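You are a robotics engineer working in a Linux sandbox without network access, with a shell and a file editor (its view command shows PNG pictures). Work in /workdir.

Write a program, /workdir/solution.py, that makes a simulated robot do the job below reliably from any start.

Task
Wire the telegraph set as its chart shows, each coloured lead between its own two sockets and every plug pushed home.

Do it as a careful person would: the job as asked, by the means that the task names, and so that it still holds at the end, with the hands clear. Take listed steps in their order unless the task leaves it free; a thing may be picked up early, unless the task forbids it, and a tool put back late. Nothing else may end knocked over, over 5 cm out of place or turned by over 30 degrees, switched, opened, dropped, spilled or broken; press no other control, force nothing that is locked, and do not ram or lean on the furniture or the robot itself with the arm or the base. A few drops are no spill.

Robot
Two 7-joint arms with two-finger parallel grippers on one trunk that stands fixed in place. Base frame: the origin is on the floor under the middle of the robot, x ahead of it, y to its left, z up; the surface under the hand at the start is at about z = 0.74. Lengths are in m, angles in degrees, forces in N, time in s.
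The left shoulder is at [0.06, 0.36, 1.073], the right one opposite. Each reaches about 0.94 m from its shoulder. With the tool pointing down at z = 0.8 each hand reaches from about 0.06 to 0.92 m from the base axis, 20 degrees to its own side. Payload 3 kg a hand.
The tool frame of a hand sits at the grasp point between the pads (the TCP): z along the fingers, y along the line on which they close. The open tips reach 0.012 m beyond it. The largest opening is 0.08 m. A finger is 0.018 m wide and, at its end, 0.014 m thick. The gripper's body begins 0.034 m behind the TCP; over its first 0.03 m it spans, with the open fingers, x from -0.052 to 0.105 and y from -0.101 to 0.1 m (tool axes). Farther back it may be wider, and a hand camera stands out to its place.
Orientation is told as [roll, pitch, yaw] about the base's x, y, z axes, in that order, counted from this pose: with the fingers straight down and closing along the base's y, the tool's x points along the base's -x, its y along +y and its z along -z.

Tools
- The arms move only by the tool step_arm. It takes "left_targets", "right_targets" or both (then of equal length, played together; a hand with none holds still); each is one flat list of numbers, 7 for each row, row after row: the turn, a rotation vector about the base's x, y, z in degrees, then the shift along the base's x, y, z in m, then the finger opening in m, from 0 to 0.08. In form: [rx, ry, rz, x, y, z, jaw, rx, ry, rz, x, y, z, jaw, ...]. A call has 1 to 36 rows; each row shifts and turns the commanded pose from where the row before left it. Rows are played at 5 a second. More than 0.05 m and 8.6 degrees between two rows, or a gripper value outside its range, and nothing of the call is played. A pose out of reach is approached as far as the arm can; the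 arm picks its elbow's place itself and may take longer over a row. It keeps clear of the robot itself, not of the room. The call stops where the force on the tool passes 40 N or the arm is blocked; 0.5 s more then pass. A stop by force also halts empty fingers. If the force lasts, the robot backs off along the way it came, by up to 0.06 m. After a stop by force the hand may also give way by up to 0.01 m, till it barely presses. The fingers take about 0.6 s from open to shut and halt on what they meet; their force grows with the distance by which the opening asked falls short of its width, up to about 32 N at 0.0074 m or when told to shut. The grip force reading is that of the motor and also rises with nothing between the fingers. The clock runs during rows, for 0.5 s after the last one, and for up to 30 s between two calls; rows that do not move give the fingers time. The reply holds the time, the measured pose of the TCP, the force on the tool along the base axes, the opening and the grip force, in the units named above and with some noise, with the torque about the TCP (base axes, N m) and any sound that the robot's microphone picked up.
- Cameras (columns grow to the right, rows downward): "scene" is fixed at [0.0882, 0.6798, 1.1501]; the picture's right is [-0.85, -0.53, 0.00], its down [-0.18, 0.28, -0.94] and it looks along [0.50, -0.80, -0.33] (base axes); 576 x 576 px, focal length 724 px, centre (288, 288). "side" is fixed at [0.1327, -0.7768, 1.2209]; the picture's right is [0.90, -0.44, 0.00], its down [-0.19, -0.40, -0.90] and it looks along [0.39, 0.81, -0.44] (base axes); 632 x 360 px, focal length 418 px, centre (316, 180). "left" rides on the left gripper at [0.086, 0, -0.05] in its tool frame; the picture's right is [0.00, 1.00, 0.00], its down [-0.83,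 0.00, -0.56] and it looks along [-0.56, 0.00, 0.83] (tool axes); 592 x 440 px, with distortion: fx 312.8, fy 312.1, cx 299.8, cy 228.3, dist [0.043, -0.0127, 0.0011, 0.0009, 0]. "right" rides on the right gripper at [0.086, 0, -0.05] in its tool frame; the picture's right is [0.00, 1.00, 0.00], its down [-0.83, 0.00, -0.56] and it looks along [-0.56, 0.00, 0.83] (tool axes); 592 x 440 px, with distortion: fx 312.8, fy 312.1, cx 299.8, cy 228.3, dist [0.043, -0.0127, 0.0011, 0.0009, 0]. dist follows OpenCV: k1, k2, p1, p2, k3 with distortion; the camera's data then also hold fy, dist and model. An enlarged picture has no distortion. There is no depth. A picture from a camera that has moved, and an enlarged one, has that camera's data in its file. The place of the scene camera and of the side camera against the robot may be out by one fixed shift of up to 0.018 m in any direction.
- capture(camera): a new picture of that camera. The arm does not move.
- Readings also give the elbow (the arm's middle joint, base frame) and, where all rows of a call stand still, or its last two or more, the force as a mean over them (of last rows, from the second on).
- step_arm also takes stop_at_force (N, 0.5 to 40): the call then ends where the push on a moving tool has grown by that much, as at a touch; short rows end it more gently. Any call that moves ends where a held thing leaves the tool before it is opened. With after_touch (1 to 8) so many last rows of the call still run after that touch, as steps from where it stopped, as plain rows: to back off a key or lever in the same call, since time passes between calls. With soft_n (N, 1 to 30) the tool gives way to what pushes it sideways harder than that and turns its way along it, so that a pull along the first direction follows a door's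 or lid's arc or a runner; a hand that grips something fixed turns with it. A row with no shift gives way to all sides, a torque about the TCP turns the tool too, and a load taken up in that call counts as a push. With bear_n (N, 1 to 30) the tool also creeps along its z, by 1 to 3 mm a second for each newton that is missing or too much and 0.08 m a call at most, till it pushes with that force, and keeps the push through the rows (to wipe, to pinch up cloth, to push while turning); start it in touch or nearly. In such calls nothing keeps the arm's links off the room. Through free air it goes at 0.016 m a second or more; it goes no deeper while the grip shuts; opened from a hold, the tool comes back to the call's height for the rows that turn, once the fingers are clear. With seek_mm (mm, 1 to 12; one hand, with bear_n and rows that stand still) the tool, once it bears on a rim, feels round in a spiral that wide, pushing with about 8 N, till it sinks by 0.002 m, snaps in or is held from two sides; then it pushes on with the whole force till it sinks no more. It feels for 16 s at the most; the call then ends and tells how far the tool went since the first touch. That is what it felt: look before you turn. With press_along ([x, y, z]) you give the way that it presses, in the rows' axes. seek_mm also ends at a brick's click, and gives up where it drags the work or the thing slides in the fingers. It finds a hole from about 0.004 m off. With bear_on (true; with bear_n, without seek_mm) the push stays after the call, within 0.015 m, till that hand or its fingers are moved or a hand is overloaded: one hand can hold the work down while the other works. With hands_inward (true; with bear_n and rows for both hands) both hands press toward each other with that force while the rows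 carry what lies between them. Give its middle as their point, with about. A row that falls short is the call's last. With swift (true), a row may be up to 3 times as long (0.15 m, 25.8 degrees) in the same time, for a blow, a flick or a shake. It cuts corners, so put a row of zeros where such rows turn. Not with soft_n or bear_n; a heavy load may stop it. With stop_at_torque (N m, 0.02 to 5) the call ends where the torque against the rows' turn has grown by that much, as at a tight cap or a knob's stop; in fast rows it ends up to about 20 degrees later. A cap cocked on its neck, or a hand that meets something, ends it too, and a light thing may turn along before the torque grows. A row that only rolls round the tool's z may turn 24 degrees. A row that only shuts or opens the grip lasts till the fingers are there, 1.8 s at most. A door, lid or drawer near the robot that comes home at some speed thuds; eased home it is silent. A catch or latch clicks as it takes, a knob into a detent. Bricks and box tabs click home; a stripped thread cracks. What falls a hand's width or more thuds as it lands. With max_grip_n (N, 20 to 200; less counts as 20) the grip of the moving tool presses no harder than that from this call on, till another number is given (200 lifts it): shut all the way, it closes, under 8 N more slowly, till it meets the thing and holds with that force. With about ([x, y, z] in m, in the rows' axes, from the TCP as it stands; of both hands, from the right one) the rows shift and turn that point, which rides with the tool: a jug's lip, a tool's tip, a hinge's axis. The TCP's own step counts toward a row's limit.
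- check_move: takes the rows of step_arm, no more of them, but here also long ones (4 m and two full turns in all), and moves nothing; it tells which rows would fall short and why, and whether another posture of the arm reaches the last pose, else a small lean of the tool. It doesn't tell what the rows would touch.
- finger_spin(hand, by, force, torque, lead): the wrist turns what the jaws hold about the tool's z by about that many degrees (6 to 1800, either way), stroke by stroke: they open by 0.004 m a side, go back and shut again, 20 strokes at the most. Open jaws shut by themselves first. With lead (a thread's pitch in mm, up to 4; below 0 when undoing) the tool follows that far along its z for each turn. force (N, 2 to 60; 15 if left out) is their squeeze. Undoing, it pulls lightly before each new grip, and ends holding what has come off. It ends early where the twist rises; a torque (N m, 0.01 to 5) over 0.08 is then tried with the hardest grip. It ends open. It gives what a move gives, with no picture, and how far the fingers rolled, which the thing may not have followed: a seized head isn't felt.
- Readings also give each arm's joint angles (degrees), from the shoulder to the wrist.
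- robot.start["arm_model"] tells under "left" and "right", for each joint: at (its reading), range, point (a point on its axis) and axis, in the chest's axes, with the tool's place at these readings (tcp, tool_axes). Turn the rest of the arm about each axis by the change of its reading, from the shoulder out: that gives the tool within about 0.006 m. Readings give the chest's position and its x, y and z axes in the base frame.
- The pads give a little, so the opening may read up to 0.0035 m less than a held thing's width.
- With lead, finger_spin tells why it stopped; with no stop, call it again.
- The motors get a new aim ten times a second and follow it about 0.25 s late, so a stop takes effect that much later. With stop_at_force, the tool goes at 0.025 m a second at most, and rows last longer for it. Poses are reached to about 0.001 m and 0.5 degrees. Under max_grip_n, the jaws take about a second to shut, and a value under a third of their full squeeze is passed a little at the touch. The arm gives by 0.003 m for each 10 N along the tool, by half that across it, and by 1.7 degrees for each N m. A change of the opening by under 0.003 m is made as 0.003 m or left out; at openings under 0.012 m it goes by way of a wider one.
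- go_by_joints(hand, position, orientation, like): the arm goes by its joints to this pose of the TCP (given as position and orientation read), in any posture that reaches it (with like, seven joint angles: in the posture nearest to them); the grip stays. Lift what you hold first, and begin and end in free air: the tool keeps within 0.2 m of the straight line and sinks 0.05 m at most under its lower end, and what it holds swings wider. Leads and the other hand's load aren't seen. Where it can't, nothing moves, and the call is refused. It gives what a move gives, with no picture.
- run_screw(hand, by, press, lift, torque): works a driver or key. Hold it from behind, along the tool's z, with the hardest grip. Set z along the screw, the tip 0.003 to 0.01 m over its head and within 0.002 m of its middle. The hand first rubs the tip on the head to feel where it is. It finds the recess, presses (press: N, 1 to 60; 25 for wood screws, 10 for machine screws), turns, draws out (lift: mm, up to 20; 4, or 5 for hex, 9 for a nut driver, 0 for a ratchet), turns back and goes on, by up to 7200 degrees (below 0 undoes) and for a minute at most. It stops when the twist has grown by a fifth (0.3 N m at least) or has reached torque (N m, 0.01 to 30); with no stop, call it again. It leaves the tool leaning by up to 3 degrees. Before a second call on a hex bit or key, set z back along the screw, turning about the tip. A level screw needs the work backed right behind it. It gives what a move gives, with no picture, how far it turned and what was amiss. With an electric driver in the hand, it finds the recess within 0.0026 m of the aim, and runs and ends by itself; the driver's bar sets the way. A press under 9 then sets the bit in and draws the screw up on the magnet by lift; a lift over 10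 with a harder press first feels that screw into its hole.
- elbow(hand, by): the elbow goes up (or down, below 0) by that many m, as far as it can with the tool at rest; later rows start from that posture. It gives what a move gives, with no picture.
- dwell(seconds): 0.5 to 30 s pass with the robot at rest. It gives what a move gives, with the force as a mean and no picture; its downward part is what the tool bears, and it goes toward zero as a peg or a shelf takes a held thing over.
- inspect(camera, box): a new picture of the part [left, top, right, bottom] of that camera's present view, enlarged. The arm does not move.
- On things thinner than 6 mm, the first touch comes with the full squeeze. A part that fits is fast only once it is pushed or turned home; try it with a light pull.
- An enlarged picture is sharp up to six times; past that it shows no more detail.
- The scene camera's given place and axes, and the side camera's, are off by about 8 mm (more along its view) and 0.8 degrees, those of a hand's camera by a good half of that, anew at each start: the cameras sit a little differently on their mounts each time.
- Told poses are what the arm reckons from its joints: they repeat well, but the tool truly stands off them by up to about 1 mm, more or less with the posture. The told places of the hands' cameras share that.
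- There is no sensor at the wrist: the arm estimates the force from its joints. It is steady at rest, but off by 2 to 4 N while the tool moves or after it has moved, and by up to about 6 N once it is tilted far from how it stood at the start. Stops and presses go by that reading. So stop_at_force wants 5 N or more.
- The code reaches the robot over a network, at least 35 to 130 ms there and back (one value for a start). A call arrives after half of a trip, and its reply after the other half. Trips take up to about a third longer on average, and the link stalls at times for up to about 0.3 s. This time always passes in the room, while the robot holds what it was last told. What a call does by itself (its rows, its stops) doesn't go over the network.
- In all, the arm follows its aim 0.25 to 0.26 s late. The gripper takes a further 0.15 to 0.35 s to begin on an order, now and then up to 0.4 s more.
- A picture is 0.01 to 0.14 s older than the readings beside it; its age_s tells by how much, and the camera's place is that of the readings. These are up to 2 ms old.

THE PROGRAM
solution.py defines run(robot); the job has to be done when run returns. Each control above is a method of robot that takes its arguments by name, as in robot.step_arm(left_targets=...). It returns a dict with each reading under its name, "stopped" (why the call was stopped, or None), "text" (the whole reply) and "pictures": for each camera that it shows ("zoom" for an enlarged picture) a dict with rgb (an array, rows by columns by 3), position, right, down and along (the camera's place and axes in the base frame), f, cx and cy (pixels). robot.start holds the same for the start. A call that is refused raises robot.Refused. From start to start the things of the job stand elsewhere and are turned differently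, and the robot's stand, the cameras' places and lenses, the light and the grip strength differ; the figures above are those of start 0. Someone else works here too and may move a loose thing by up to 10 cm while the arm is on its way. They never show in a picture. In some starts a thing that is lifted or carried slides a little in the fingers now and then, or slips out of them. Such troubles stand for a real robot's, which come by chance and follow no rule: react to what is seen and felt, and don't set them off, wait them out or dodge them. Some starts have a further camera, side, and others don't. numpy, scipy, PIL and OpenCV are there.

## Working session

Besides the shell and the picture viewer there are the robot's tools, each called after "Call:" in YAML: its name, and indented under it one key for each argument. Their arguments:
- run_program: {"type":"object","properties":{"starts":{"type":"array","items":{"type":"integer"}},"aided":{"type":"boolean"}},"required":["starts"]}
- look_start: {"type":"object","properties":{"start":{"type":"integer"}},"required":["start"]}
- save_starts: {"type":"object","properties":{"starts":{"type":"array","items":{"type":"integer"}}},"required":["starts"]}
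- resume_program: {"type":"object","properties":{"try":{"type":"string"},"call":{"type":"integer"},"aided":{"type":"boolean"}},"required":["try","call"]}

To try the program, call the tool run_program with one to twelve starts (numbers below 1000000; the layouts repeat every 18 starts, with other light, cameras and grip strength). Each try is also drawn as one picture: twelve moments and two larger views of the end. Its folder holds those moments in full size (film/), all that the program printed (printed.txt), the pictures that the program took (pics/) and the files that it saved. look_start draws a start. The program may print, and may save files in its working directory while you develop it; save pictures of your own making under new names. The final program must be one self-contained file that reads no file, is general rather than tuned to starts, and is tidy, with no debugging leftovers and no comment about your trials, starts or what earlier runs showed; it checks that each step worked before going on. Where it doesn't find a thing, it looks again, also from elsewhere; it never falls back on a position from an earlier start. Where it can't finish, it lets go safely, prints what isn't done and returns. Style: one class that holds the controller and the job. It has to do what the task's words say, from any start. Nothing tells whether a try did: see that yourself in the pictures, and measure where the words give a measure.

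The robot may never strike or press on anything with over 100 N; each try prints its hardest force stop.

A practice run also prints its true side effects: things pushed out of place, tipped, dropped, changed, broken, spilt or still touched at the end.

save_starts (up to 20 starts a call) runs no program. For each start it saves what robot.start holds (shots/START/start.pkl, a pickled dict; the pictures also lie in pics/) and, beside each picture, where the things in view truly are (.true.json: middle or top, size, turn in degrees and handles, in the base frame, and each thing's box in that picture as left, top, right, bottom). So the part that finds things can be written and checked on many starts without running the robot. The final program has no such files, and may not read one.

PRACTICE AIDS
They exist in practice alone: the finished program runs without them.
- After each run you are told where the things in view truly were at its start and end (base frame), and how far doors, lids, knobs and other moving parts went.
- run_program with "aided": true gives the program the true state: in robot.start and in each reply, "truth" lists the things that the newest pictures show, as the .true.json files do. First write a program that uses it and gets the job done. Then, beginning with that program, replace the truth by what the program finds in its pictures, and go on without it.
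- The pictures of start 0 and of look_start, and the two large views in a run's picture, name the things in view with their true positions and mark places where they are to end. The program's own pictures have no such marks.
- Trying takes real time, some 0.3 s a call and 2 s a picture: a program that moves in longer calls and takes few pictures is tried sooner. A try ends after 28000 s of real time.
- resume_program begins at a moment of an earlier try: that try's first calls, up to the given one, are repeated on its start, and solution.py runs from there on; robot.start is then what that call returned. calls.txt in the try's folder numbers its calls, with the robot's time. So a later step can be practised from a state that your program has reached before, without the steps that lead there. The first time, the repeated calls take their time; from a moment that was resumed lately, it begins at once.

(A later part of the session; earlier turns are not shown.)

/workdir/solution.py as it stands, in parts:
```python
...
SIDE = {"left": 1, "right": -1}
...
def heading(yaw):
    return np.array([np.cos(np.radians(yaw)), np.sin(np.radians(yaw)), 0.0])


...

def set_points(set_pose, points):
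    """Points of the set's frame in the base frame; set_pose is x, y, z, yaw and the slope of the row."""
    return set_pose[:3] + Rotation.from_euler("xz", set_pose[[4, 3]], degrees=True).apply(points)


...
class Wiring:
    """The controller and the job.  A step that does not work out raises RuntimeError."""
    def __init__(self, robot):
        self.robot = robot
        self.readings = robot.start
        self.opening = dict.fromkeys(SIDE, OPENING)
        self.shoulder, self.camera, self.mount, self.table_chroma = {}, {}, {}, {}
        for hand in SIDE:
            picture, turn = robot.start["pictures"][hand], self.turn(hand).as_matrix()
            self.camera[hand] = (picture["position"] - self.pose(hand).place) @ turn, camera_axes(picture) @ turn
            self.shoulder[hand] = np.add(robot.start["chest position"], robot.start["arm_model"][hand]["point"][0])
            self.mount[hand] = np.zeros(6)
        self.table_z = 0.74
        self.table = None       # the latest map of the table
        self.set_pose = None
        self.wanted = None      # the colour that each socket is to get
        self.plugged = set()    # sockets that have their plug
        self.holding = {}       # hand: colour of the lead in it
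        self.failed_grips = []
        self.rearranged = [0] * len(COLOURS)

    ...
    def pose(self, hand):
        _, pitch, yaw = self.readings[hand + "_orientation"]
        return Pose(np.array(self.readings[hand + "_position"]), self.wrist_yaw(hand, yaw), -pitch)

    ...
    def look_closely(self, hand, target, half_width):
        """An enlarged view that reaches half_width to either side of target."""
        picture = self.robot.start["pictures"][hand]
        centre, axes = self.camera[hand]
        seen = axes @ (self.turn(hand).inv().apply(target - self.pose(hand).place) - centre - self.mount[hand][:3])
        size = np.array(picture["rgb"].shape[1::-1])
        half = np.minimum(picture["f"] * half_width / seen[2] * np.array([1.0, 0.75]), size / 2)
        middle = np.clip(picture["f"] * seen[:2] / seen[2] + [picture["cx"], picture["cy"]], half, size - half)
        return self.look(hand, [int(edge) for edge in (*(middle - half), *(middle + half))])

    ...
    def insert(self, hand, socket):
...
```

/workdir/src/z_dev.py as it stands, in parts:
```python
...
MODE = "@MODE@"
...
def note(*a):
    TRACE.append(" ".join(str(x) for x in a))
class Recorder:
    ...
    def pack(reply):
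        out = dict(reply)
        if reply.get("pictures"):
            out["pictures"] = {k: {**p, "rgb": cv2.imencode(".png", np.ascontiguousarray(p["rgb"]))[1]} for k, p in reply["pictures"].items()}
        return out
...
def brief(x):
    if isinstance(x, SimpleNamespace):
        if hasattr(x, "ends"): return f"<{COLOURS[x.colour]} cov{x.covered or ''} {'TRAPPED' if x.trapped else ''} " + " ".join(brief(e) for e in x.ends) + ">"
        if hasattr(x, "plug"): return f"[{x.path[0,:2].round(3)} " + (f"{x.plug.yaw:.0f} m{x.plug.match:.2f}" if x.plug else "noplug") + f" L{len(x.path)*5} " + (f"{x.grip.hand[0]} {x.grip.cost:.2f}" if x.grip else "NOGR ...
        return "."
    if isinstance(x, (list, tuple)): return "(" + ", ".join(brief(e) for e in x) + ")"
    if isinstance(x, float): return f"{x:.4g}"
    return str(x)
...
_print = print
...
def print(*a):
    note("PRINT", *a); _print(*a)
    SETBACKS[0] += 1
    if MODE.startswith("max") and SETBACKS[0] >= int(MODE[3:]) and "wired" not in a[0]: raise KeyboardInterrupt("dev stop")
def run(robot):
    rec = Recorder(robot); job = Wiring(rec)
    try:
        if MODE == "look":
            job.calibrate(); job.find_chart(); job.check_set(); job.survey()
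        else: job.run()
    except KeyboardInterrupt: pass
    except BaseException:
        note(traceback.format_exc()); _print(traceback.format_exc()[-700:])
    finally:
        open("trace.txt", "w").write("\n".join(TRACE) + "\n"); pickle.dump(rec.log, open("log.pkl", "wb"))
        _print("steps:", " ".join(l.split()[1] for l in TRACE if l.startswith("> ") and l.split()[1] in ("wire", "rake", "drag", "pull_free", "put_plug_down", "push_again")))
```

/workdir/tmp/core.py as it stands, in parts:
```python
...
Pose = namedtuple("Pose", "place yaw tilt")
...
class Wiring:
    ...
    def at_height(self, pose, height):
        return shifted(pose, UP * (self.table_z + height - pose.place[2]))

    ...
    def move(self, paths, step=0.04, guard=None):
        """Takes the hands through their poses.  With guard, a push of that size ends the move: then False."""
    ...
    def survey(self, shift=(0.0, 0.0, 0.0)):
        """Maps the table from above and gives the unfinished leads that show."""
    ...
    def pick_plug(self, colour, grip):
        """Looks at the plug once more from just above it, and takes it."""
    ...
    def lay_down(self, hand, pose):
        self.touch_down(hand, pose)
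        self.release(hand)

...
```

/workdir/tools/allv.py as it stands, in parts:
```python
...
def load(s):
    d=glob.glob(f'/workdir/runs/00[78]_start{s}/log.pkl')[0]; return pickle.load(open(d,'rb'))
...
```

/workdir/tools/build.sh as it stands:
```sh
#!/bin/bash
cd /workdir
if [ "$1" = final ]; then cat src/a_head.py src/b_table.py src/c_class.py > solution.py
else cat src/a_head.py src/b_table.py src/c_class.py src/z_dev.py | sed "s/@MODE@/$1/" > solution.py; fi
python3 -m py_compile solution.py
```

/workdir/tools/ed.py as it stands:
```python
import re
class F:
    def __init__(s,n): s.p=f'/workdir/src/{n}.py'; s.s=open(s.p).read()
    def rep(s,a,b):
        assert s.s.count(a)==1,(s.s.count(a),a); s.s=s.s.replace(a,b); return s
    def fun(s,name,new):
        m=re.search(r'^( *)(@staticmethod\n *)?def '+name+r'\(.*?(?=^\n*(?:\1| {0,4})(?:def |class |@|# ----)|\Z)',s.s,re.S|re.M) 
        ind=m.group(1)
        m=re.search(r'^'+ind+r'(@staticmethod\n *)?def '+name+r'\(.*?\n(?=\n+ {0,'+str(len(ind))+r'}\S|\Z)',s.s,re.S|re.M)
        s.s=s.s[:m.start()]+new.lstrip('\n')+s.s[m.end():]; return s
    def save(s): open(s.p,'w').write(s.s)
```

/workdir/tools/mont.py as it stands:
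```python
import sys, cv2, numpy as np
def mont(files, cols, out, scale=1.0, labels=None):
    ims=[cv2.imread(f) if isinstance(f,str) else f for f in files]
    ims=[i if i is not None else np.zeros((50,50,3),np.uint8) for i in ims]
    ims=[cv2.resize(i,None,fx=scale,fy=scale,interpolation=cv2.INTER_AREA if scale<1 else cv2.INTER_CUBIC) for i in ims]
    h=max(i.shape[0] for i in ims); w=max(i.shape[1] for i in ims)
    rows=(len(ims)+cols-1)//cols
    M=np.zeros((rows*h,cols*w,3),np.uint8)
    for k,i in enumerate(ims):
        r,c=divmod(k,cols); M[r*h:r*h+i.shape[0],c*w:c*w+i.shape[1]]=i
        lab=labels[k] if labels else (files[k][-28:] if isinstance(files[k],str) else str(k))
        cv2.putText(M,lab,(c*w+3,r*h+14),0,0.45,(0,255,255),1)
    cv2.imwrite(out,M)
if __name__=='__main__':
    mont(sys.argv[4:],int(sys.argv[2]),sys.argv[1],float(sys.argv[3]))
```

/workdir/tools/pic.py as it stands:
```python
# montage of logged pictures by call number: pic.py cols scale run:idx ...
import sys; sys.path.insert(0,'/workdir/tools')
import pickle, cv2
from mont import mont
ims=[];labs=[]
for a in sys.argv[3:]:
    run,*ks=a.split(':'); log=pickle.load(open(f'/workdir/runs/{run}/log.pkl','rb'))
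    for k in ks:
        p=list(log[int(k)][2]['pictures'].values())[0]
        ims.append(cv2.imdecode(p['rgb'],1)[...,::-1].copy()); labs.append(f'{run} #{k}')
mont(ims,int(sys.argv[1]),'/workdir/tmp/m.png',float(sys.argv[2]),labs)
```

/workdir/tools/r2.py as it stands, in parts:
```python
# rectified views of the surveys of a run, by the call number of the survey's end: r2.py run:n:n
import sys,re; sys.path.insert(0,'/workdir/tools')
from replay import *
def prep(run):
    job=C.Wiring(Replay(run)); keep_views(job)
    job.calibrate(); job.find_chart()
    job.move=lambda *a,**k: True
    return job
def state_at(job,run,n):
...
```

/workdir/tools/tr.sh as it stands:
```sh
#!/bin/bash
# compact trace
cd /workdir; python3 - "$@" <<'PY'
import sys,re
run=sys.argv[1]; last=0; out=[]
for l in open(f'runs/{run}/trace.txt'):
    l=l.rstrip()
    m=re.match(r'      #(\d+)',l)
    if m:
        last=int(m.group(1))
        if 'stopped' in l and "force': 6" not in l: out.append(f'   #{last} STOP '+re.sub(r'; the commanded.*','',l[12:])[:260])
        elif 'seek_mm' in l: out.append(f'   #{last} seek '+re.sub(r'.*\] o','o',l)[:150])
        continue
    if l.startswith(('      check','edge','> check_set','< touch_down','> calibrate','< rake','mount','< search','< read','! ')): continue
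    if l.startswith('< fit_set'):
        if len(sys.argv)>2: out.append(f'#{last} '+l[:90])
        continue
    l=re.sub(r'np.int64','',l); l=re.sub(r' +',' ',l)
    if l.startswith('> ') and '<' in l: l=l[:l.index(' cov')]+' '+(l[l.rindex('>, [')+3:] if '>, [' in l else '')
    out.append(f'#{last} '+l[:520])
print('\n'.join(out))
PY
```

```bash
cd /workdir && tools/tr.sh 014_start5 | grep -v 'pick_\|aim_at\|push_home' | cut -c1-300 | sed 's/stopped in row 2 (\w* hand): //; s/{.bear_n.: 22, .seek_mm.: 5}//'; grep -A4 '> check_set' runs/014_start5/trace.txt | grep fit_set | cut -c1-60 | head -12; grep -c snap runs/014_start*/trace.txt
```

```text
#27 < survey (<red cov [[0.571 0.224] 90 m0.97 L480 l -0.04] [[ 0.568 -0.247] -90 m0.97 L480 NOGRIP]>, <yellow cov{(3)} [[0.483 0.14 ] 82 m0.96 L485 l 1.01] [[ 0.467 -0.33 ] -94 m0.95 L485 r -0.06]>, <green cov [[0.555 0.364] 84 m0.97 L480 l -0.07] [[ 0.5 -0.103] -97 m0.98 L480 r 1.11]>, <blue cov [
#27 > rake (<red [[ 0.568 -0.247] -90 m0.97 L480 NOGRIP])
#51 < survey (<red cov [[0.571 0.222] 90 m0.97 L480 l -0.04] [[ 0.521 -0.244] -95 m0.98 L480 r -0.05]>, <yellow cov{(3)} [[0.483 0.138] 83 m0.96 L480 l 1.01] [[ 0.468 -0.329] -94 m0.95 L480 r -0.06]>, <green cov [[0.555 0.364] 84 m0.97 L480 l -0.07] [[ 0.5 -0.103] -98 m0.98 L480 r 1.09]>, <blue cov{
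#51 > wire (<red 
#73 > lift_by_both_plugs ()
#75 > insert (left, 1)
#79 < fit_held_plug ([ 0.0152 0.0002 -0.0127], -11.8, 1.128) 0.5s
   #82 STOP 06.0  l [0.6645, 0.1929, 0.7839] [0.1, -10.3, -4.8] F[0.3, 0.8, -2.2] o0.0127 it sank and bears again, or is held from two sides
#84 > insert (right, 2)
#88 < fit_held_plug ([ 0.0139 0.0002 -0.0129], -11.35, 1.122) 0.6s
   #91 STOP 21.3  r [0.6586, 0.1199, 0.7819] [-1.6, -10.1, -4.2] F[-2.5, 1.7, -0.9] o0.0125 it sank and bears again, or is held from two sides
#101 < survey (<yellow cov{(3)} [[0.483 0.14 ] 84 m0.92 L485 NOGRIP] [[ 0.467 -0.33 ] -94 m0.95 L485 r -0.06]>, <green cov [[0.555 0.364] 84 m0.97 L480 l -0.07] [[ 0.5 -0.103] -97 m0.98 L480 r 1.08]>, <blue cov{(1)} [[0.517 0.216] 76 m0.82 L515 NOGRIP] [[ 0.439 -0.248] -95 m0.97 L515 r 1.04]>) 1.3s
#101 > wire (<green 
#119 > lift_by_both_plugs ()
#121 > insert (left, 0)
#125 < fit_held_plug ([ 0.0149 0.0002 -0.0118], -11.34, 1.097) 0.5s
   #128 STOP 182.1  l [0.6747, 0.2501, 0.7828] [0.2, -9.7, -4.4] F[3.9, -0.9, -3.8] o0.0127 it sank and bears again, or is held from two sides
#130 > insert (right, 4)
#134 < fit_held_plug ([ 0.0147 0.0002 -0.0158], -11.63, 1.103) 0.5s
   #137 STOP 197.5  r [0.6496, -0.0091, 0.7848] [-0.6, -10.0, -4.7] F[-0.7, 1.1, 0.0] o0.0125 it sank and bears again, or is held from two sides
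#147 < survey (<yellow cov{(3)} [[0.483 0.138] 86 m0.79 L480 NOGRIP] [[ 0.467 -0.328] -94 m0.96 L480 r -0.06]>, <blue cov{(1)} [[0.515 0.21 ] 76 m0.68 L485 NOGRIP] [[ 0.439 -0.248] -95 m0.97 L485 r 1.05]>) 1.1s
#147 > drag (<yellow [[0.483 0.138] 86 m0.79 L480 NOGRIP])
#172 < survey (<yellow cov{(3)} [[ 0.477 -0.06 ] 102 m0.95 L485 l 1.07] [[ 0.427 -0.505] -121 m0.91 L485 r -0.10]>, <blue cov [[0.501 0.056] noplug L320 NOGRIP] [[ 0.441 -0.246] -109 m0.97 L320 r -0.05]>) 1.2s
#179 < survey (<yellow cov{(3)} [[ 0.475 -0.058] 102 m0.95 L490 l 1.09] [[ 0.427 -0.507] -122 m0.91 L490 NOGRIP]>, <blue cov [[0.503 0.022] noplug L285 NOGRIP] [[ 0.441 -0.246] -109 m0.97 L285 r -0.05]>) 1.2s
#185 < survey (<yellow cov{(3)} [[ 0.477 -0.06 ] 100 m0.93 L490 l 1.06] [[ 0.429 -0.508] -121 m0.91 L490 r -0.10]>, <blue cov [[0.503 0.012] noplug L275 NOGRIP] [[ 0.441 -0.246] -109 m0.96 L275 r -0.05]>) 1.2s
#185 > drag (<blue [[0.503 0.012] noplug L275 NOGRIP])
#211 < survey (<yellow cov [[ 0.477 -0.06 ] 103 m0.95 L485 l 0.16] [[ 0.427 -0.508] -121 m0.91 L485 r -0.10]>, <blue cov [[0.517 0.192] 86 m0.78 L485 NOGRIP] [[ 0.425 -0.25 ] -73 m0.98 L485 r -0.05]>) 1.2s
#211 > wire (<yellow 
#216 PRINT setback: the yellow plug does not lie as it seemed to
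#224 < survey (<yellow cov [[ 0.477 -0.06 ] 103 m0.95 L485 l 1.16] [[ 0.427 -0.507] -121 m0.89 L485 r -0.10]>, <blue cov [[0.519 0.192] 84 m0.78 L485 NOGRIP] [[ 0.425 -0.25 ] -73 m0.98 L485 r -0.05]>) 1.2s
#224 > wire (<yellow 
#229 PRINT setback: the yellow plug does not lie as it seemed to
#237 < survey (<yellow cov [[ 0.478 -0.06 ] 103 m0.95 L485 NOGRIP] [[ 0.428 -0.507] -121 m0.91 L485 r -0.10]>, <blue cov [[0.518 0.192] 85 m0.78 L485 NOGRIP] [[ 0.426 -0.25 ] -73 m0.98 L485 r -0.05]>) 1.2s
#237 > drag (<yellow [[ 0.478 -0.06 ] 103 m0.95 L485 NOGRIP])
#262 < survey (<yellow cov [[ 0.476 -0.102] 103 m0.96 L470 l 0.17] [[ 0.432 -0.512] -143 m0.86 L470 r -0.10]>, <blue cov [[0.518 0.194] 85 m0.77 L485 NOGRIP] [[ 0.426 -0.249] -73 m0.98 L485 r -0.05]>) 1.2s
#262 > wire (<yellow 
#279 > lift_by_both_plugs ()
#281 > insert (right, 6)
#285 < fit_held_plug ([ 0.0139 0.0002 -0.0123], -12.02, 1.136) 0.5s
   #288 STOP 416.0  r [0.641, -0.1385, 0.7816] [-0.5, -9.9, -5.3] F[1.1, 1.8, -1.7] o0.0125 it sank and bears again, or is held from two sides
#290 > insert (left, 3)
#294 < fit_held_plug ([ 0.0156 0.0002 -0.0115], -11.94, 1.142) 0.6s
   #297 STOP 431.9  l [0.6584, 0.0633, 0.7821] [1.3, -10.7, -5.3] F[-1.8, 0.2, -1.2] o0.0127 it sank and bears again, or is held from two sides
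#307 < survey (<blue cov [[0.518 0.192] 85 m0.77 L485 NOGRIP] [[ 0.424 -0.249] -73 m0.98 L485 r -0.05]>) 1.1s
#307 > drag (<blue [[0.518 0.192] 85 m0.77 L485 NOGRIP])
#331 < survey (<blue cov [[0.489 0.048] 55 m0.97 L470 NOGRIP] [[ 0.409 -0.358] -55 m0.98 L470 r -0.07]>) 1.1s
#331 > drag (<blue [[0.489 0.048] 55 m0.97 L470 NOGRIP])
#355 < survey (<blue cov [[ 0.437 -0.142] 43 m0.97 L345 NOGRIP] [[ 0.408 -0.37 ] 12 m0.99 L345 r 0.08]>) 1.1s
#355 > drag (<blue [[ 0.437 -0.142] 43 m0.97 L345 NOGRIP])
#372 PRINT setback: the grip on the blue lead failed
< fit_set ([ 0.667   0.025   0.7735 -4.7778  0.2374], ((0, 1
< fit_set ([ 0.6669  0.0251  0.7734 -4.7586  0.2396], ((0, 1
< fit_set ([ 0.6669  0.0253  0.7735 -4.7992  0.1565], ((0, 3
< fit_set ([ 0.6689  0.0254  0.7734 -5.3113  0.1733], ((3, 5
< fit_set ([ 0.6691  0.0257  0.7732 -5.2978  0.1945], ((3, 5
< fit_set ([ 0.6693  0.0257  0.7733 -5.3399  0.1699], ((3, 5
< fit_set ([ 0.6694  0.0258  0.7732 -5.348   0.1625], ((3, 5
< fit_set ([ 0.6696  0.0258  0.7733 -5.3571  0.1998], ((3, 5
< fit_set ([ 0.6697  0.0261  0.7731 -5.3474  0.1656], ((3, 5
< fit_set ([ 0.6703  0.0256  0.773  -5.2556  0.1636], ((5), 
< fit_set ([ 0.671   0.0266  0.7724 -5.3441  0.0614], ((5), 
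< fit_set ([ 0.6707  0.0259  0.7725 -5.4758  0.0253], ((5), 
runs/014_start1/trace.txt:8
runs/014_start3/trace.txt:4
runs/014_start5/trace.txt:6
runs/014_start6/trace.txt:5
```

```bash
cd /workdir && sed -n '/#225 /,/#243 /p' runs/014_start6/trace.txt | cut -c1-400 | grep -v '^      check'; grep 'seek_mm' runs/014_start[135]/trace.txt | sed 's/.*bears again, or is held from two sides//' | cut -c1-200; python3 tools/pic.py 3 0.8 014_start6:236:237:228:131:141 014_start5:134
```

```text
; the commanded pose is now the measured one the right tool went since the first touch: [0.0089, -0.0006, 0.0001] heard: snap
; the commanded pose is now the measured one the left tool went since the first touch: [0.0096, -0.0007, 0.0004] heard: snap
; the commanded pose is now the measured one the left tool went since the first touch: [0.0094, -0.0004, 0.0006] heard: snap
; the commanded pose is now the measured one the right tool went since the first touch: [0.0095, -0.0005, 0.0007] heard: snap
; the commanded pose is now the measured one the left tool went since the first touch: [0.0091, -0.0006, 0.0006] heard: snap
; the commanded pose is now the measured one the right tool went since the first touch: [0.0095, -0.0004, 0.0004] heard: snap
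; the commanded pose is now the measured one the left tool went since the first touch: [0.0061, -0.0004, 0.0004] heard: snap
; the commanded pose is now the measured one the right tool went since the first touch: [0.0076, -0.0006, 0.0002] heard: snap
; the commanded pose is now the measured one the right tool went since the first touch: [0.0054, -0.0003, 0.001] heard: snap
; the commanded pose is now the measured one the left tool went since the first touch: [0.0085, -0.0012, 0.0007] heard: snap
; the commanded pose is now the measured one the left tool went since the first touch: [0.0108, -0.0013, 0.0] heard: snap
; the commanded pose is now the measured one the right tool went since the first touch: [0.0095, -0.0018, 0.0003] heard: snap
; the commanded pose is now the measured one the left tool went since the first touch: [0.007, -0.0006, 0.0002] heard: snap
; the commanded pose is now the measured one the right tool went since the first touch: [0.0064, -0.0005, 0.0] heard: snap
; the commanded pose is now the measured one the left tool went since the first touch: [0.0151, -0.0002, 0.0002] heard: snap
; the commanded pose is now the measured one the right tool went since the first touch: [0.006, -0.0004, 0.0001] heard: snap
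; the commanded pose is now the measured one the right tool went since the first touch: [0.0118, -0.0012, 0.0005] heard: snap
; the commanded pose is now the measured one the left tool went since the first touch: [0.0066, -0.0008, 0.0001] heard: snap
```

View /workdir/tmp/m.png

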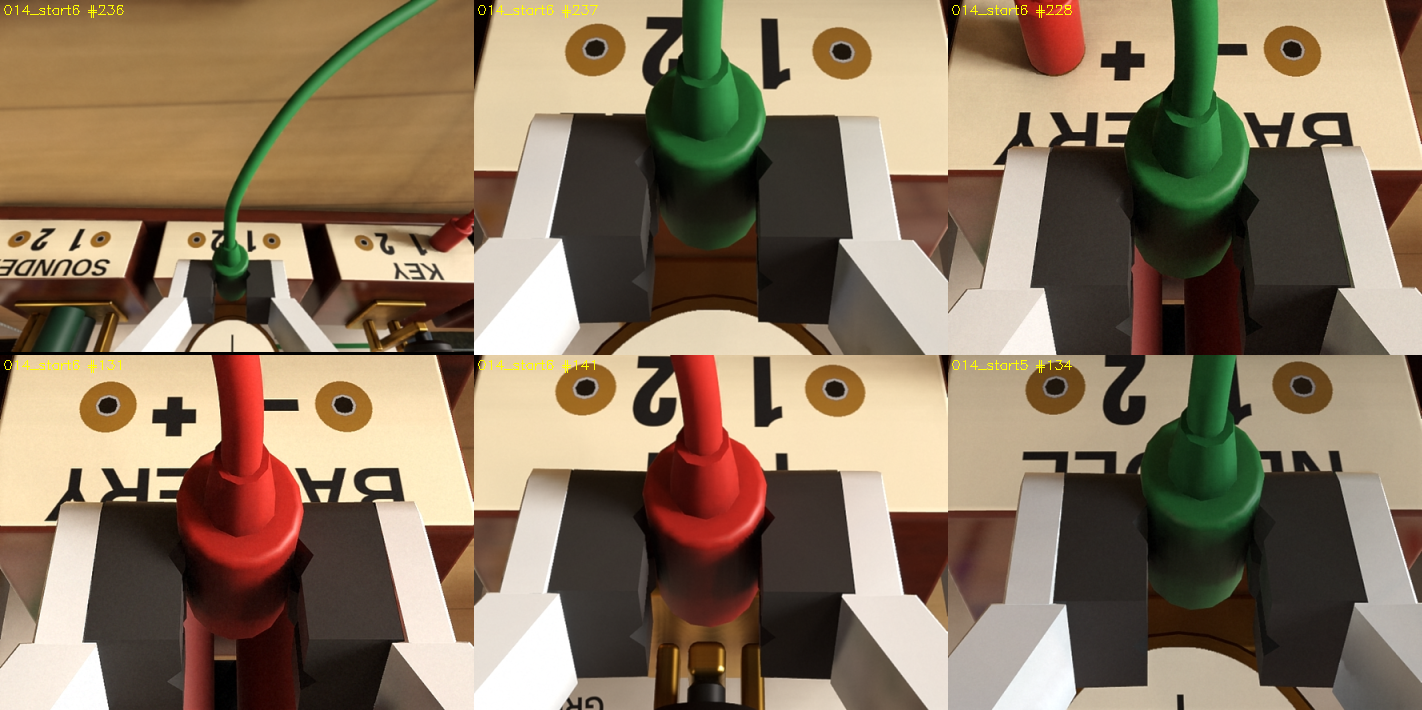

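```bash
cd /workdir && sed -n '/#226 /,/#243 /p' runs/014_start6/trace.txt | cut -c1-400 | grep -v '^      check' | sed 's/stopped in row 2 (\w* hand): it sank and bears again, or is held from two sides; the commanded pose is now the measured one/SANK/'; sed -n '/#131 /,/#136 /p' runs/014_start6/trace.txt | cut -c1-400| sed 's/stopped in row 2 (\w* hand): it sank and bears again, or is held from two sides; the commanded pose is now the measured one/SANK/'
```

```text
      #226 t307.0  l [0.5406, 0.2996, 0.8416] [-0.2, -12.2, -2.6] F[-0.1, 2.9, -0.3] o0.0125 r [0.4501, 0.0516, 0.9184] [-0.2, -11.8, -2.4] F[0.2, -0.1, 1.0] o0.0125 
      #227 capture {'camera': 'left'}
< fit_set ([ 0.6029  0.1025  0.7728 -2.5072 -0.1234], ((0))) 0.0s
< aim_at [0.6127 0.3263 0.7723] 0.1s
      #228 inspect {'camera': 'left', 'box': [208, 284, 415, 440]}
< fit_held_plug ([ 0.0135  0.0002 -0.0152], -11.65, 1.151) 0.6s
      #229 t309.5  l [0.5623, 0.3286, 0.7849] [0.1, -11.5, -2.8] F[0.7, 2.6, 1.5] o0.0125 
      #230 t310.7 {'stop_at_force': 10} l [0.5785, 0.3275, 0.7841] [0.1, -11.4, -2.2] F[0.3, 2.4, 0.0] o0.0125 
      #231 t316.9 {'bear_n': 22, 'seek_mm': 5} l [0.6114, 0.3278, 0.785] [0.5, -6.8, -4.0] F[8.0, 4.6, -1.7] o0.0125 SANK the left tool went since the first touch: [0.0241, 0.0009, 0.0006] heard: snap
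< push_home True 0.0s
      #232 t318.7  l [0.6115, 0.3278, 0.785] [0.5, -6.8, -4.0] F[1.2, 3.8, 0.8] o0.0265 
      #233 t320.3  l [0.6032, 0.3285, 0.9181] [-0.3, -6.5, -3.9] F[1.3, 1.2, -0.7] o0.0265 
> insert (right, 4)
      #235 t323.8  l [0.4201, 0.399, 0.999] [0.0, -0.4, -0.3] F[0.2, 2.2, 1.2] o0.0265 r [0.5302, 0.0396, 0.8414] [0.3, -11.9, -2.5] F[-2.7, -0.2, -0.8] o0.0125 
      #236 capture {'camera': 'right'}
< fit_set ([ 0.6092  0.1015  0.7721 -3.713  -0.1519], ((3, 4, 5, 6, 7))) 0.0s
< aim_at [0.6068 0.0656 0.7721] 0.1s
      #237 inspect {'camera': 'right', 'box': [200, 282, 380, 416]}
< fit_held_plug ([ 0.0164 -0.     -0.0165], -11.68, 1.13) 0.5s
      #238 t326.1  r [0.5528, 0.0682, 0.785] [-0.4, -11.9, -2.4] F[0.4, 0.0, 0.2] o0.0125 
      #239 t327.4 {'stop_at_force': 10} r [0.5698, 0.0672, 0.7854] [0.0, -11.6, -2.5] F[-1.5, -1.2, 0.1] o0.0125 
      #240 t339.0 {'bear_n': 22, 'seek_mm': 5} r [0.5858, 0.0663, 0.7854] [-1.4, -8.5, -1.2] F[-3.1, -0.4, -0.4] o0.0125 SANK the right tool went since the first touch: [0.0062, -0.0005, 0.0007]
      #241 t356.0 {'bear_n': 30, 'seek_mm': 1} r [0.5865, 0.0662, 0.7855] [-0.8, -8.1, -1.4] F[-7.6, -2.0, -4.2] o0.0125  the right tool went since the first touch: [0.0006, 0.0, 0.0001]
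< push_home False 0.1s
      #242 t357.6  r [0.5576, 0.0656, 0.7877] [-0.4, -9.5, -1.8] F[20.2, 0.4, -8.2] o0.0121 
      #243 t358.6  r [0.5422, 0.0681, 0.8382] [-0.5, -8.6, -1.3] F[0.1, -0.2, -0.5] o0.0 stopped in row 3 (right hand): the held thing left the tool; the commanded pose is now the measured one
      #131 inspect {'camera': 'left', 'box': [207, 284, 415, 440]}
< fit_held_plug ([ 0.0132  0.0001 -0.0142], -10.71, 1.149) 0.5s
      #132 t168.1  l [0.5607, 0.2715, 0.783] [0.0, -10.5, -2.7] F[0.6, 3.5, 1.7] o0.0129 
      #133 t169.3 {'stop_at_force': 10} l [0.5755, 0.2703, 0.7835] [-0.1, -11.0, -2.2] F[-0.8, 2.9, 1.2] o0.0129 
      #134 t174.8 {'bear_n': 22, 'seek_mm': 5} l [0.5941, 0.2684, 0.7843] [-0.3, -9.2, -2.1] F[-0.3, 3.0, -0.9] o0.0129 SANK the left tool went since the first touch: [0.009, -0.0006, 0.0007]
      #135 t180.4 {'bear_n': 30, 'seek_mm': 1} l [0.5948, 0.2683, 0.7845] [1.1, -8.9, -2.4] F[-1.1, 2.7, 0.7] o0.0129 SANK the left tool went since the first touch: [0.0009, -0.0002, 0.0] heard: snap
< push_home True 0.0s
      #136 t181.8  l [0.5948, 0.2683, 0.7845] [1.1, -8.9, -2.4] F[-0.4, 2.4, 1.5] o0.0257 
```

```bash
cd /workdir && python3 - <<'EOF'
import sys; sys.path.insert(0,'tools')
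from ed import F
c=F('c_class')
c.rep("""        self.shoulder, self.camera, self.mount, self.table_chroma = {}, {}, {}, {}
        for hand in SIDE:
            picture, turn = robot.start["pictures"][hand], self.turn(hand).as_matrix()
""","""        self.pictures = robot.start["pictures"]
        self.shoulder, self.camera, self.mount, self.table_chroma = {}, {}, {}, {}
        for hand in SIDE:
            picture, turn = self.pictures[hand], self.turn(hand).as_matrix()
""")
c.rep("""        picture = self.robot.start["pictures"][hand]
""","""        picture = self.pictures[hand]
""")
c.save()
z=F('z_dev')
z.rep("""    rec = Recorder(robot); job = Wiring(rec)
    try:
        if MODE == "look":""","""    rec = Recorder(robot)
    if STATE:
        import base64, zlib
        job = Wiring.__new__(Wiring); vars(job).update(pickle.loads(zlib.decompress(base64.b64decode(STATE)))); job.robot = rec
        job.readings = robot.start if "left_position" in robot.start else rec.dwell(seconds=0.5)
    else: job = Wiring(rec)
    step = job.step
    def snap_step():
        SNAPS[len(rec.log) - 1] = pickle.dumps(state_of(job)); note("== step at", len(rec.log) - 1)
        return step()
    job.step = snap_step
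    try:
        if "experiment" in globals(): experiment(job, rec)
        elif MODE == "look":""")
z.rep("""def run(robot):
""","""STATE = "@STATE@"
SNAPS = {}
def state_of(job):
    s = {k: v for k, v in vars(job).items() if k not in ("robot", "table", "step", "look", "move", "views", "readings")}
    s["pictures"] = {h: {**p, "rgb": np.zeros(p["rgb"].shape, np.uint8)} for h, p in job.pictures.items() if h in SIDE}
    return s
def run(robot):
""")
z.rep("""pickle.dump(rec.log, open("log.pkl", "wb"))""","""pickle.dump(rec.log, open("log.pkl", "wb")); pickle.dump(SNAPS, open("snaps.pkl", "wb"))""")
z.save()
EOF
cat > tools/build.py <<'EOF'
# build.py MODE [run:call [experiment.py]]
import sys, os, pickle, base64, zlib, py_compile
sys.path.insert(0,'/workdir/tools')
mode=sys.argv[1]
src="".join(open(f"/workdir/src/{n}.py").read() for n in ("a_head","b_table","c_class"))
if mode!="final":
    state=""
    if len(sys.argv)>2 and sys.argv[2]!='-':
        run,n=sys.argv[2].split(':'); n=int(n)
        if os.path.exists(f'/workdir/runs/{run}/snaps.pkl'):
            sn=pickle.load(open(f'/workdir/runs/{run}/snaps.pkl','rb')); s=pickle.loads(sn[max(k for k in sn if k<=n)])
            import r2, types
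            j=types.SimpleNamespace(plugged=set(),set_pose=s['set_pose']); r2.state_at(j,run,n); s['set_pose']=j.set_pose; s['plugged']|=j.plugged
        else:
            import r2, numpy as np
            job=r2.prep(run); r2.state_at(job,run,n)
            s={k:v for k,v in vars(job).items() if k not in ("robot","table","look","move","views","readings")}
            s["pictures"]={h:{**p,"rgb":np.zeros(p["rgb"].shape,np.uint8)} for h,p in job.pictures.items() if h in ("left","right")}
        print('state',s['set_pose'],s['plugged'])
        state=base64.b64encode(zlib.compress(pickle.dumps(s))).decode()
    src+=open("/workdir/src/z_dev.py").read().replace("@MODE@",mode).replace("@STATE@",state)
    if len(sys.argv)>3: src+="\n"+open(sys.argv[3]).read()
open("/workdir/solution.py","w").write(src)
py_compile.compile("/workdir/solution.py",doraise=True)
EOF
rm tools/build.sh
cat > tmp/x1.py <<'EOF'
def experiment(job, rec):
    hand = min(SIDE, key=lambda h: job.pose(h).place[2])
    job.opening = dict.fromkeys(SIDE, 0.0)
    inward = heading(job.set_pose[3])
    p0 = job.pose(hand).place; f0 = np.array(rec.dwell(seconds=0.5)[hand + "_ft_force"])
    for k in range(20):
        d = 0.002 if k < 6 else 0.001
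        r = rec.step_arm(**{hand + "_targets": [0, 0, 0, *(d * inward), 0] + [0] * 14})
        F = np.array(r[hand + "_ft_force"]) - f0
        _print(k, round(1000 * (np.array(r[hand + "_position"]) - p0) @ inward, 1), F.round(1), r[hand + "_orientation"], r[hand + "_opening"], "snap" in r["text"], r["stopped"] or "")
    for k in range(6):
        r = rec.step_arm(**{hand + "_targets": [0, 0, 0, *(-0.002 * inward), 0] + [0] * 14})
        F = np.array(r[hand + "_ft_force"]) - f0
        _print(k, round(1000 * (np.array(r[hand + "_position"]) - p0) @ inward, 1), F.round(1), "snap" in r["text"], r["stopped"] or "")
EOF
python3 tools/build.py exp 014_start6:133 tmp/x1.py
```

```text
state [ 0.6027  0.1016  0.7723 -2.4799 -0.1626] set()
```

Call:
resume_program:
  try: "014_start6"
  call: 230
  aided: true

```text
start 6: the program ran to its end; ended at 343 s after 27 calls; force stops 0; side effects: tg green a is still touched; tg green b is still touched; picture: runs/015_start6/film.png
truly, at the start (base frame, m): red lead middle [0.531, 0.044, 0.743]; red plug middle [0.53, 0.282, 0.747], turned 0.0 degrees; red plug middle [0.532, -0.194, 0.747], turned -180.0 degrees; yellow lead middle [0.378, 0.036, 0.743]; yellow plug middle [0.406, 0.263, 0.747], turned -26.0 degrees; yellow plug middle [0.369, -0.2, 0.747], turned 166.0 degrees; blue lead middle [0.462, 0.058, 0.743]; blue plug middle [0.45, 0.295, 0.747], turned 3.0 degrees; blue plug middle [0.471, -0.18, 0.747], turned -177.0 degrees; green lead middle [0.416, 0.13, 0.744]; green plug middle [0.448, 0.365, 0.747], turned -10.0 degrees; green plug middle [0.351, -0.095, 0.747], turned 156.0 degrees; lens tube middle [0.605, 0.565, 0.8], turned -90.0 degrees; swivel mirror middle [0.494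, 0.565, 0.784], turned -75.0 degrees; black eyepiece middle [0.55, 0.565, 0.77], turned -90.0 degrees; new wheel middle [0.53, -0.385, 0.772], turned -90.0 degrees
truly, at the end (base frame, m): red lead middle [0.472, 0.241, 0.76]; red plug middle [0.598, 0.268, 0.774], turned -93.0 degrees; red plug middle [0.595, 0.196, 0.774], turned -92.0 degrees; yellow lead middle [0.382, 0.039, 0.743]; yellow plug middle [0.397, 0.274, 0.747], turned -11.0 degrees; yellow plug middle [0.369, -0.198, 0.747], turned 171.0 degrees; blue lead middle [0.444, 0.184, 0.743]; blue plug middle [0.463, 0.419, 0.747], turned -3.0 degrees; blue plug middle [0.445, -0.053, 0.747], turned 177.0 degrees; green lead middle [0.445, 0.199, 0.813]; green plug middle [0.601, 0.326, 0.774], turned -92.0 degrees; green plug middle [0.456, 0.053, 0.907], turned -92.0 degrees; telegraph set middle [0.665, 0.099, 0.813], turned -93.0 degrees; lens tube middle [0.605, 0.565, 0.8], turned -90.0 degrees; black eyepiece middle [0.55, 0.565, 0.77], turned -90.0 degrees; optics block middle [0.55, 0.565, 0.757], turned -90.0 degrees
0 2.1 [-0.4 -0.3  0.7] [0.1, -11.4, -2.2] 0.0125 False 
1 4.2 [ 0.  -1.2  1.1] [0.1, -11.4, -2.2] 0.0125 False 
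2 6.0 [-0.5 -0.7  0.5] [0.1, -11.4, -2.2] 0.0125 False 
3 7.6 [-4.  -0.4  1.2] [0.1, -11.4, -2.3] 0.0125 False 
4 8.6 [-4.  -1.1  0.6] [0.1, -11.3, -2.3] 0.0125 False 
5 10.6 [-2.7 -0.9  2.3] [0.1, -11.3, -2.3] 0.0125 False 
6 11.6 [-4.8 -0.3  2. ] [0.1, -11.3, -2.3] 0.0125 False 
7 12.1 [-5.2 -0.2  2.4] [0.1, -11.3, -2.3] 0.0125 False 
8 12.5 [-6.1 -0.2  2.5] [0.1, -11.2, -2.3] 0.0125 False 
9 13.0 [-8.7 -0.3  2.9] [0.1, -11.2, -2.3] 0.0125 False 
10 13.5 [-10.9  -0.4   2.7] [0.1, -11.2, -2.3] 0.0125 False 
11 15.4 [-7.8 -0.5  2.5] [0.1, -11.2, -2.3] 0.0125 False 
12 15.9 [-8.2 -0.9  2.7] [0.1, -11.2, -2.3] 0.0125 False 
13 17.3 [-9.6 -1.4  1.7] [0.1, -11.2, -2.3] 0.0125 True 
14 18.0 [-10.2  -0.6   2. ] [0.1, -11.1, -2.4] 0.0125 False 
15 18.0 [-13.2  -1.1   2.9] [0.1, -11.0, -2.4] 0.0125 False 
16 18.0 [-17.2  -0.5   3.9] [0.1, -10.9, -2.4] 0.0125 False 
17 18.0 [-17.2  -0.3   3.8] [0.1, -10.9, -2.4] 0.0125 False 
18 18.1 [-20.9   0.5   5.1] [0.2, -10.8, -2.5] 0.0125 False 
19 18.1 [-23.3  -0.4   6.2] [0.2, -10.7, -2.6] 0.0125 False 
0 18.2 [-19.4  -1.3   4.6] False 
1 18.1 [-12.9  -2.3   2.9] False 
2 18.1 [-6.6 -2.3  0.9] False 
3 18.0 [ 0.3 -3.  -0.8] False 
4 17.9 [ 4.3 -3.9 -1.9] False 
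5 17.2 [ 7.5 -3.9 -2.7] False 
steps:
```

```bash
cd /workdir && cat > tmp/x2.py <<'EOF'
def show(rec, tag, colour):
    r = rec.capture(camera="scene")
    _print(tag, [(t["name"][:8], t.get("centre") or t.get("middle"), t.get("yaw", t.get("turn"))) for t in r.get("truth", []) if t["name"].startswith(colour + " plug")], job_f(rec))
def job_f(rec):
    r = [x for x in rec.log if x[0] == "step_arm"][-1][2]
    return r["left_ft_force"], r["left_opening"]
def experiment(job, rec):
    leads = job.survey()
    lead = leads[0]; hand = "left"
    job.pick_plug(0, lead.ends[0].grip)
    p = job.pose(hand); z = job.table_z
    P = lambda x, y, h, yaw=90.0, tilt=12.0: Pose(np.array([x, y, z + h]), yaw, tilt)
    for tag, path in (("up", [job.at_height(p, 0.15), P(0.44, 0.36, 0.30)]), ("up2", [P(0.42, 0.36, 0.42)]), ("top", [P(0.42, 0.36, 0.54)]),
                      ("carry", [P(0.40, -0.2, 0.54, 70.0)]), ("low", [P(0.40, -0.19, 0.44, 70.0)]), ("arc1", [P(0.38, -0.05, 0.36, 85.0)]),
                      ("arc2", [P(0.37, 0.08, 0.22)]), ("arc3", [P(0.37, 0.17, 0.06)]), ("drag", [P(0.37, 0.22, 0.04)])):
        ok = job.move({hand: path}, step=0.025, guard=12 if tag.startswith("up") else None)
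        show(rec, tag + str(ok), "red")
    job.lay_down(hand, job.pose(hand))
    _print(brief(job.survey()))
EOF
python3 tools/build.py exp 014_start3:168 tmp/x2.py; python3 -c "
import json;print(json.load(open('/workdir/shots/1/pics/000_scene.true.json'))[:2] if isinstance(json.load(open('/workdir/shots/1/pics/000_scene.true.json')),list) else str(json.load(open('/workdir/shots/1/pics/000_scene.true.json')))[:600])"
```

```text
state [ 0.5764  0.0102  0.7737 -5.7795 -0.1204] {5, 7}
{'time_s': 0.0, 'things': [{'name': 'red lead', 'centre': [0.509, 0.091, 0.743], 'corners': [[0.515, 0.306, 0.747], [0.515, 0.306, 0.747], [0.5, -0.124, 0.747], [0.5, -0.124, 0.747]], 'top_z': 0.747, 'box': [187, 214, 260, 429]}, {'name': 'red plug', 'centre': [0.515, 0.329, 0.747], 'size': [0.014, 0.014, 0.05], 'yaw': 0.0, 'tilt': 90, 'foot_top_z': [0.74, 0.754], 'box': [175, 428, 190, 464]}, {'name': 'red plug', 'centre': [0.499, -0.147, 0.747], 'size': [0.014, 0.014, 0.05], 'yaw': 178.0, 'tilt': 90, 'foot_top_z': [0.74, 0.754], 'box': [257, 195, 267, 215]}, {'name': 'yellow lead', 'centre':
```

Call:
resume_program:
  try: "014_start3"
  call: 168
  aided: true

```text
start 3: the program ran to its end; ended at 259 s after 22 calls; force stops 0; side effects: tg red a is still touched; tg red lead is still touched; picture: runs/016_start3/film.png
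truly, at the start (base frame, m): red lead middle [0.503, 0.03, 0.743]; red plug middle [0.504, 0.268, 0.747], turned 0.0 degrees; red plug middle [0.502, -0.208, 0.747], turned 180.0 degrees; yellow lead middle [0.392, -0.12, 0.743]; yellow plug middle [0.409, 0.117, 0.747], turned -4.0 degrees; yellow plug middle [0.382, -0.358, 0.747], turned 177.0 degrees; blue lead middle [0.443, -0.024, 0.743]; blue plug middle [0.425, 0.213, 0.747], turned 2.0 degrees; blue plug middle [0.459, -0.262, 0.747], turned -175.0 degrees; green lead middle [0.423, 0.066, 0.744]; green plug middle [0.462, 0.3, 0.747], turned -8.0 degrees; green plug middle [0.351, -0.156, 0.747], turned 147.0 degrees; telegraph set middle [0.639, 0.004, 0.813], turned -96.0 degrees; new wheel middle [0.53, -0.485, 0.772], turned -90.0 degrees; wiring chart middle [0.843, -0.028, 0.873], turned -89.0 degrees; lens tube middle [0.605, 0.465, 0.8], turned -90.0 degrees
truly, at the end (base frame, m): red lead middle [0.385, -0.216, 1.072]; red plug middle [0.403, -0.181, 1.27], turned -20.0 degrees; red plug middle [0.389, -0.187, 0.836], turned 160.0 degrees; yellow lead middle [0.392, -0.12, 0.743]; yellow plug middle [0.408, 0.117, 0.747], turned -4.0 degrees; yellow plug middle [0.381, -0.358, 0.747], turned 177.0 degrees; blue lead middle [0.427, -0.121, 0.758]; blue plug middle [0.555, -0.082, 0.774], turned -96.0 degrees; blue plug middle [0.542, -0.211, 0.774], turned -96.0 degrees; green lead middle [0.42, 0.066, 0.744]; green plug middle [0.457, 0.301, 0.747], turned -9.0 degrees; green plug middle [0.35, -0.158, 0.747], turned 149.0 degrees; new wheel middle [0.53, -0.485, 0.772], turned -90.0 degrees; wheel stand middle [0.57, -0.485, 0.756], turned -90.0 degrees; thumb nut middle [0.555, -0.614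, 0.82], turned -90.0 degrees; spring barrel middle [0.555, -0.657, 0.786], turned -90.0 degrees
upTrue [('red plug', [0.44, 0.365, 1.032], 0.0), ('red plug', [0.442, 0.009, 0.749], -179.0)] ([1.0, 0.0, -2.5], 0.0125)
up2True [('red plug', [0.42, 0.366, 1.151], 0.0), ('red plug', [0.432, 0.154, 0.759], -177.0)] ([1.8, -0.6, -0.9], 0.0125)
topTrue [('red plug', [0.42, 0.365, 1.271], 0.0), ('red plug', [0.397, 0.267, 0.839], 178.0)] ([2.4, -0.7, -0.6], 0.0125)
Traceback (most recent call last):
  File "solution.py", line 1234, in run
    if "experiment" in globals(): experiment(job, rec)
                                  ~~~~~~~~~~^^^^^^^^^^
  File "solution.py", line 1260, in experiment
    ok = job.move({hand: path}, step=0.025, guard=12 if tag.startswith("up") else None)
  File "solution.py", line 453, in move
    raise RuntimeError(f"the {hand} arm fell short")
RuntimeError: the left arm fell short

steps:
```

```bash
cd /workdir && tail -22 runs/016_start3/trace.txt | grep '#' | cut -c1-330
```

```text
      #12 t229.6 {'stop_at_force': 8} l [0.48, 0.3415, 0.7599] [0.0, -12.1, 100.1] F[0.3, -0.7, 1.8] o0.0264 
      #13 t231.8 {'stop_at_force': 6} l [0.4801, 0.3411, 0.7537] [0.0, -12.1, 100.1] F[0.3, 0.2, 2.2] o0.0264 stopped in row 8 (left hand): the force on the tool changed by as much as was asked; the commanded pose now lies on the row's line, as far along as the tool got
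      #14 t232.7  l [0.4791, 0.3425, 0.7542] [0.2, -11.9, 99.7] F[0.7, -0.3, 0.1] o0.0264 
      #15 t234.0  l [0.4802, 0.3425, 0.7543] [0.1, -11.9, 99.8] F[1.2, -0.8, -0.3] o0.0125 
      #16 t246.3 {'stop_at_force': 12} l [0.4402, 0.3597, 1.0395] [0.3, -11.9, 89.9] F[1.0, 0.0, -2.5] o0.0125 
      #17 capture {'camera': 'scene'}
      #18 t251.8 {'stop_at_force': 12} l [0.4203, 0.361, 1.1588] [-0.2, -11.7, 90.1] F[1.8, -0.6, -0.9] o0.0125 
      #19 capture {'camera': 'scene'}
      #20 t253.6  l [0.4192, 0.3594, 1.2786] [-0.3, -12.4, 90.0] F[2.4, -0.7, -0.6] o0.0125 
      #21 capture {'camera': 'scene'}
      #22 t259.3  l [0.4011, -0.1858, 1.2773] [0.3, -11.8, 70.1] F[1.1, -0.6, 0.4] o0.0125  left hand out of reach, approached as far as the arm can: row 23 (row 23: joint 7 at its end (1 is at the shoulder); short by 0.013 m and 0.0 degrees)
```

View /workdir/runs/016_start3/film.png

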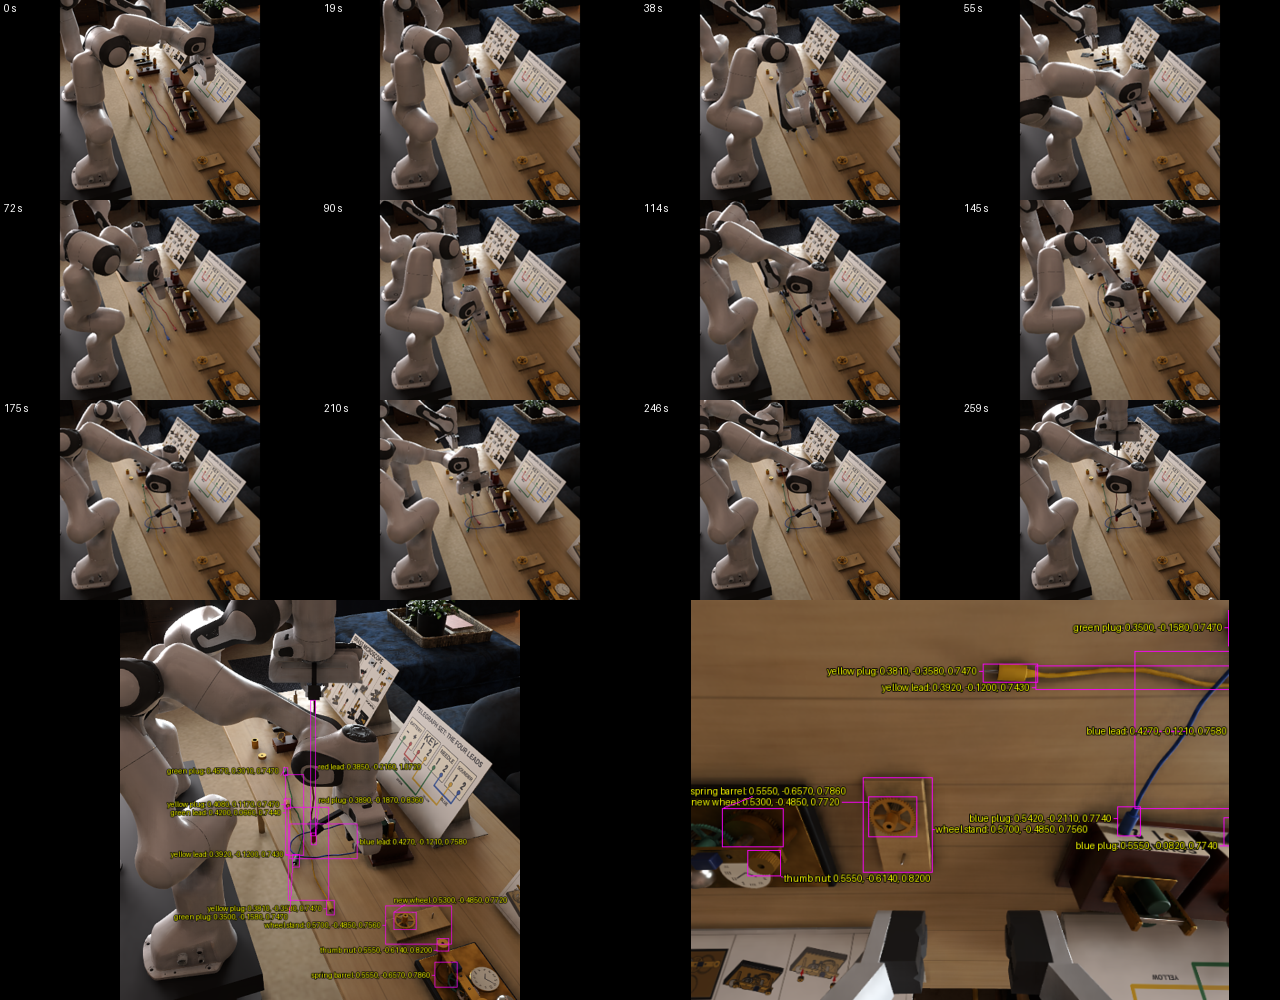

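```bash
cd /workdir && python3 - <<'EOF'
s=open('tmp/x2.py').read()
a=s.index('    for tag, path in'); b=s.index('        ok = job.move')
s=s[:a]+'''    for tag, path in (("up", [job.at_height(p, 0.15), P(0.44, 0.36, 0.30), P(0.42, 0.36, 0.45)]), ("top", [P(0.42, 0.33, 0.52)]),
                      ("carry", [P(0.42, -0.2, 0.52, 35.0)]), ("low", [P(0.42, -0.2, 0.46, 35.0)]), ("arc0", [P(0.40, -0.13, 0.41, 55.0)]), ("arc1", [P(0.38, -0.04, 0.34, 75.0)]),
                      ("arc2", [P(0.37, 0.08, 0.22)]), ("arc3", [P(0.37, 0.17, 0.06)]), ("drag", [P(0.37, 0.22, 0.04)])):
'''+s[b:]
open('tmp/x2.py','w').write(s)
EOF
python3 tools/build.py exp 014_start3:168 tmp/x2.py
```

```text
state [ 0.5764  0.0102  0.7737 -5.7795 -0.1204] {5, 7}
```

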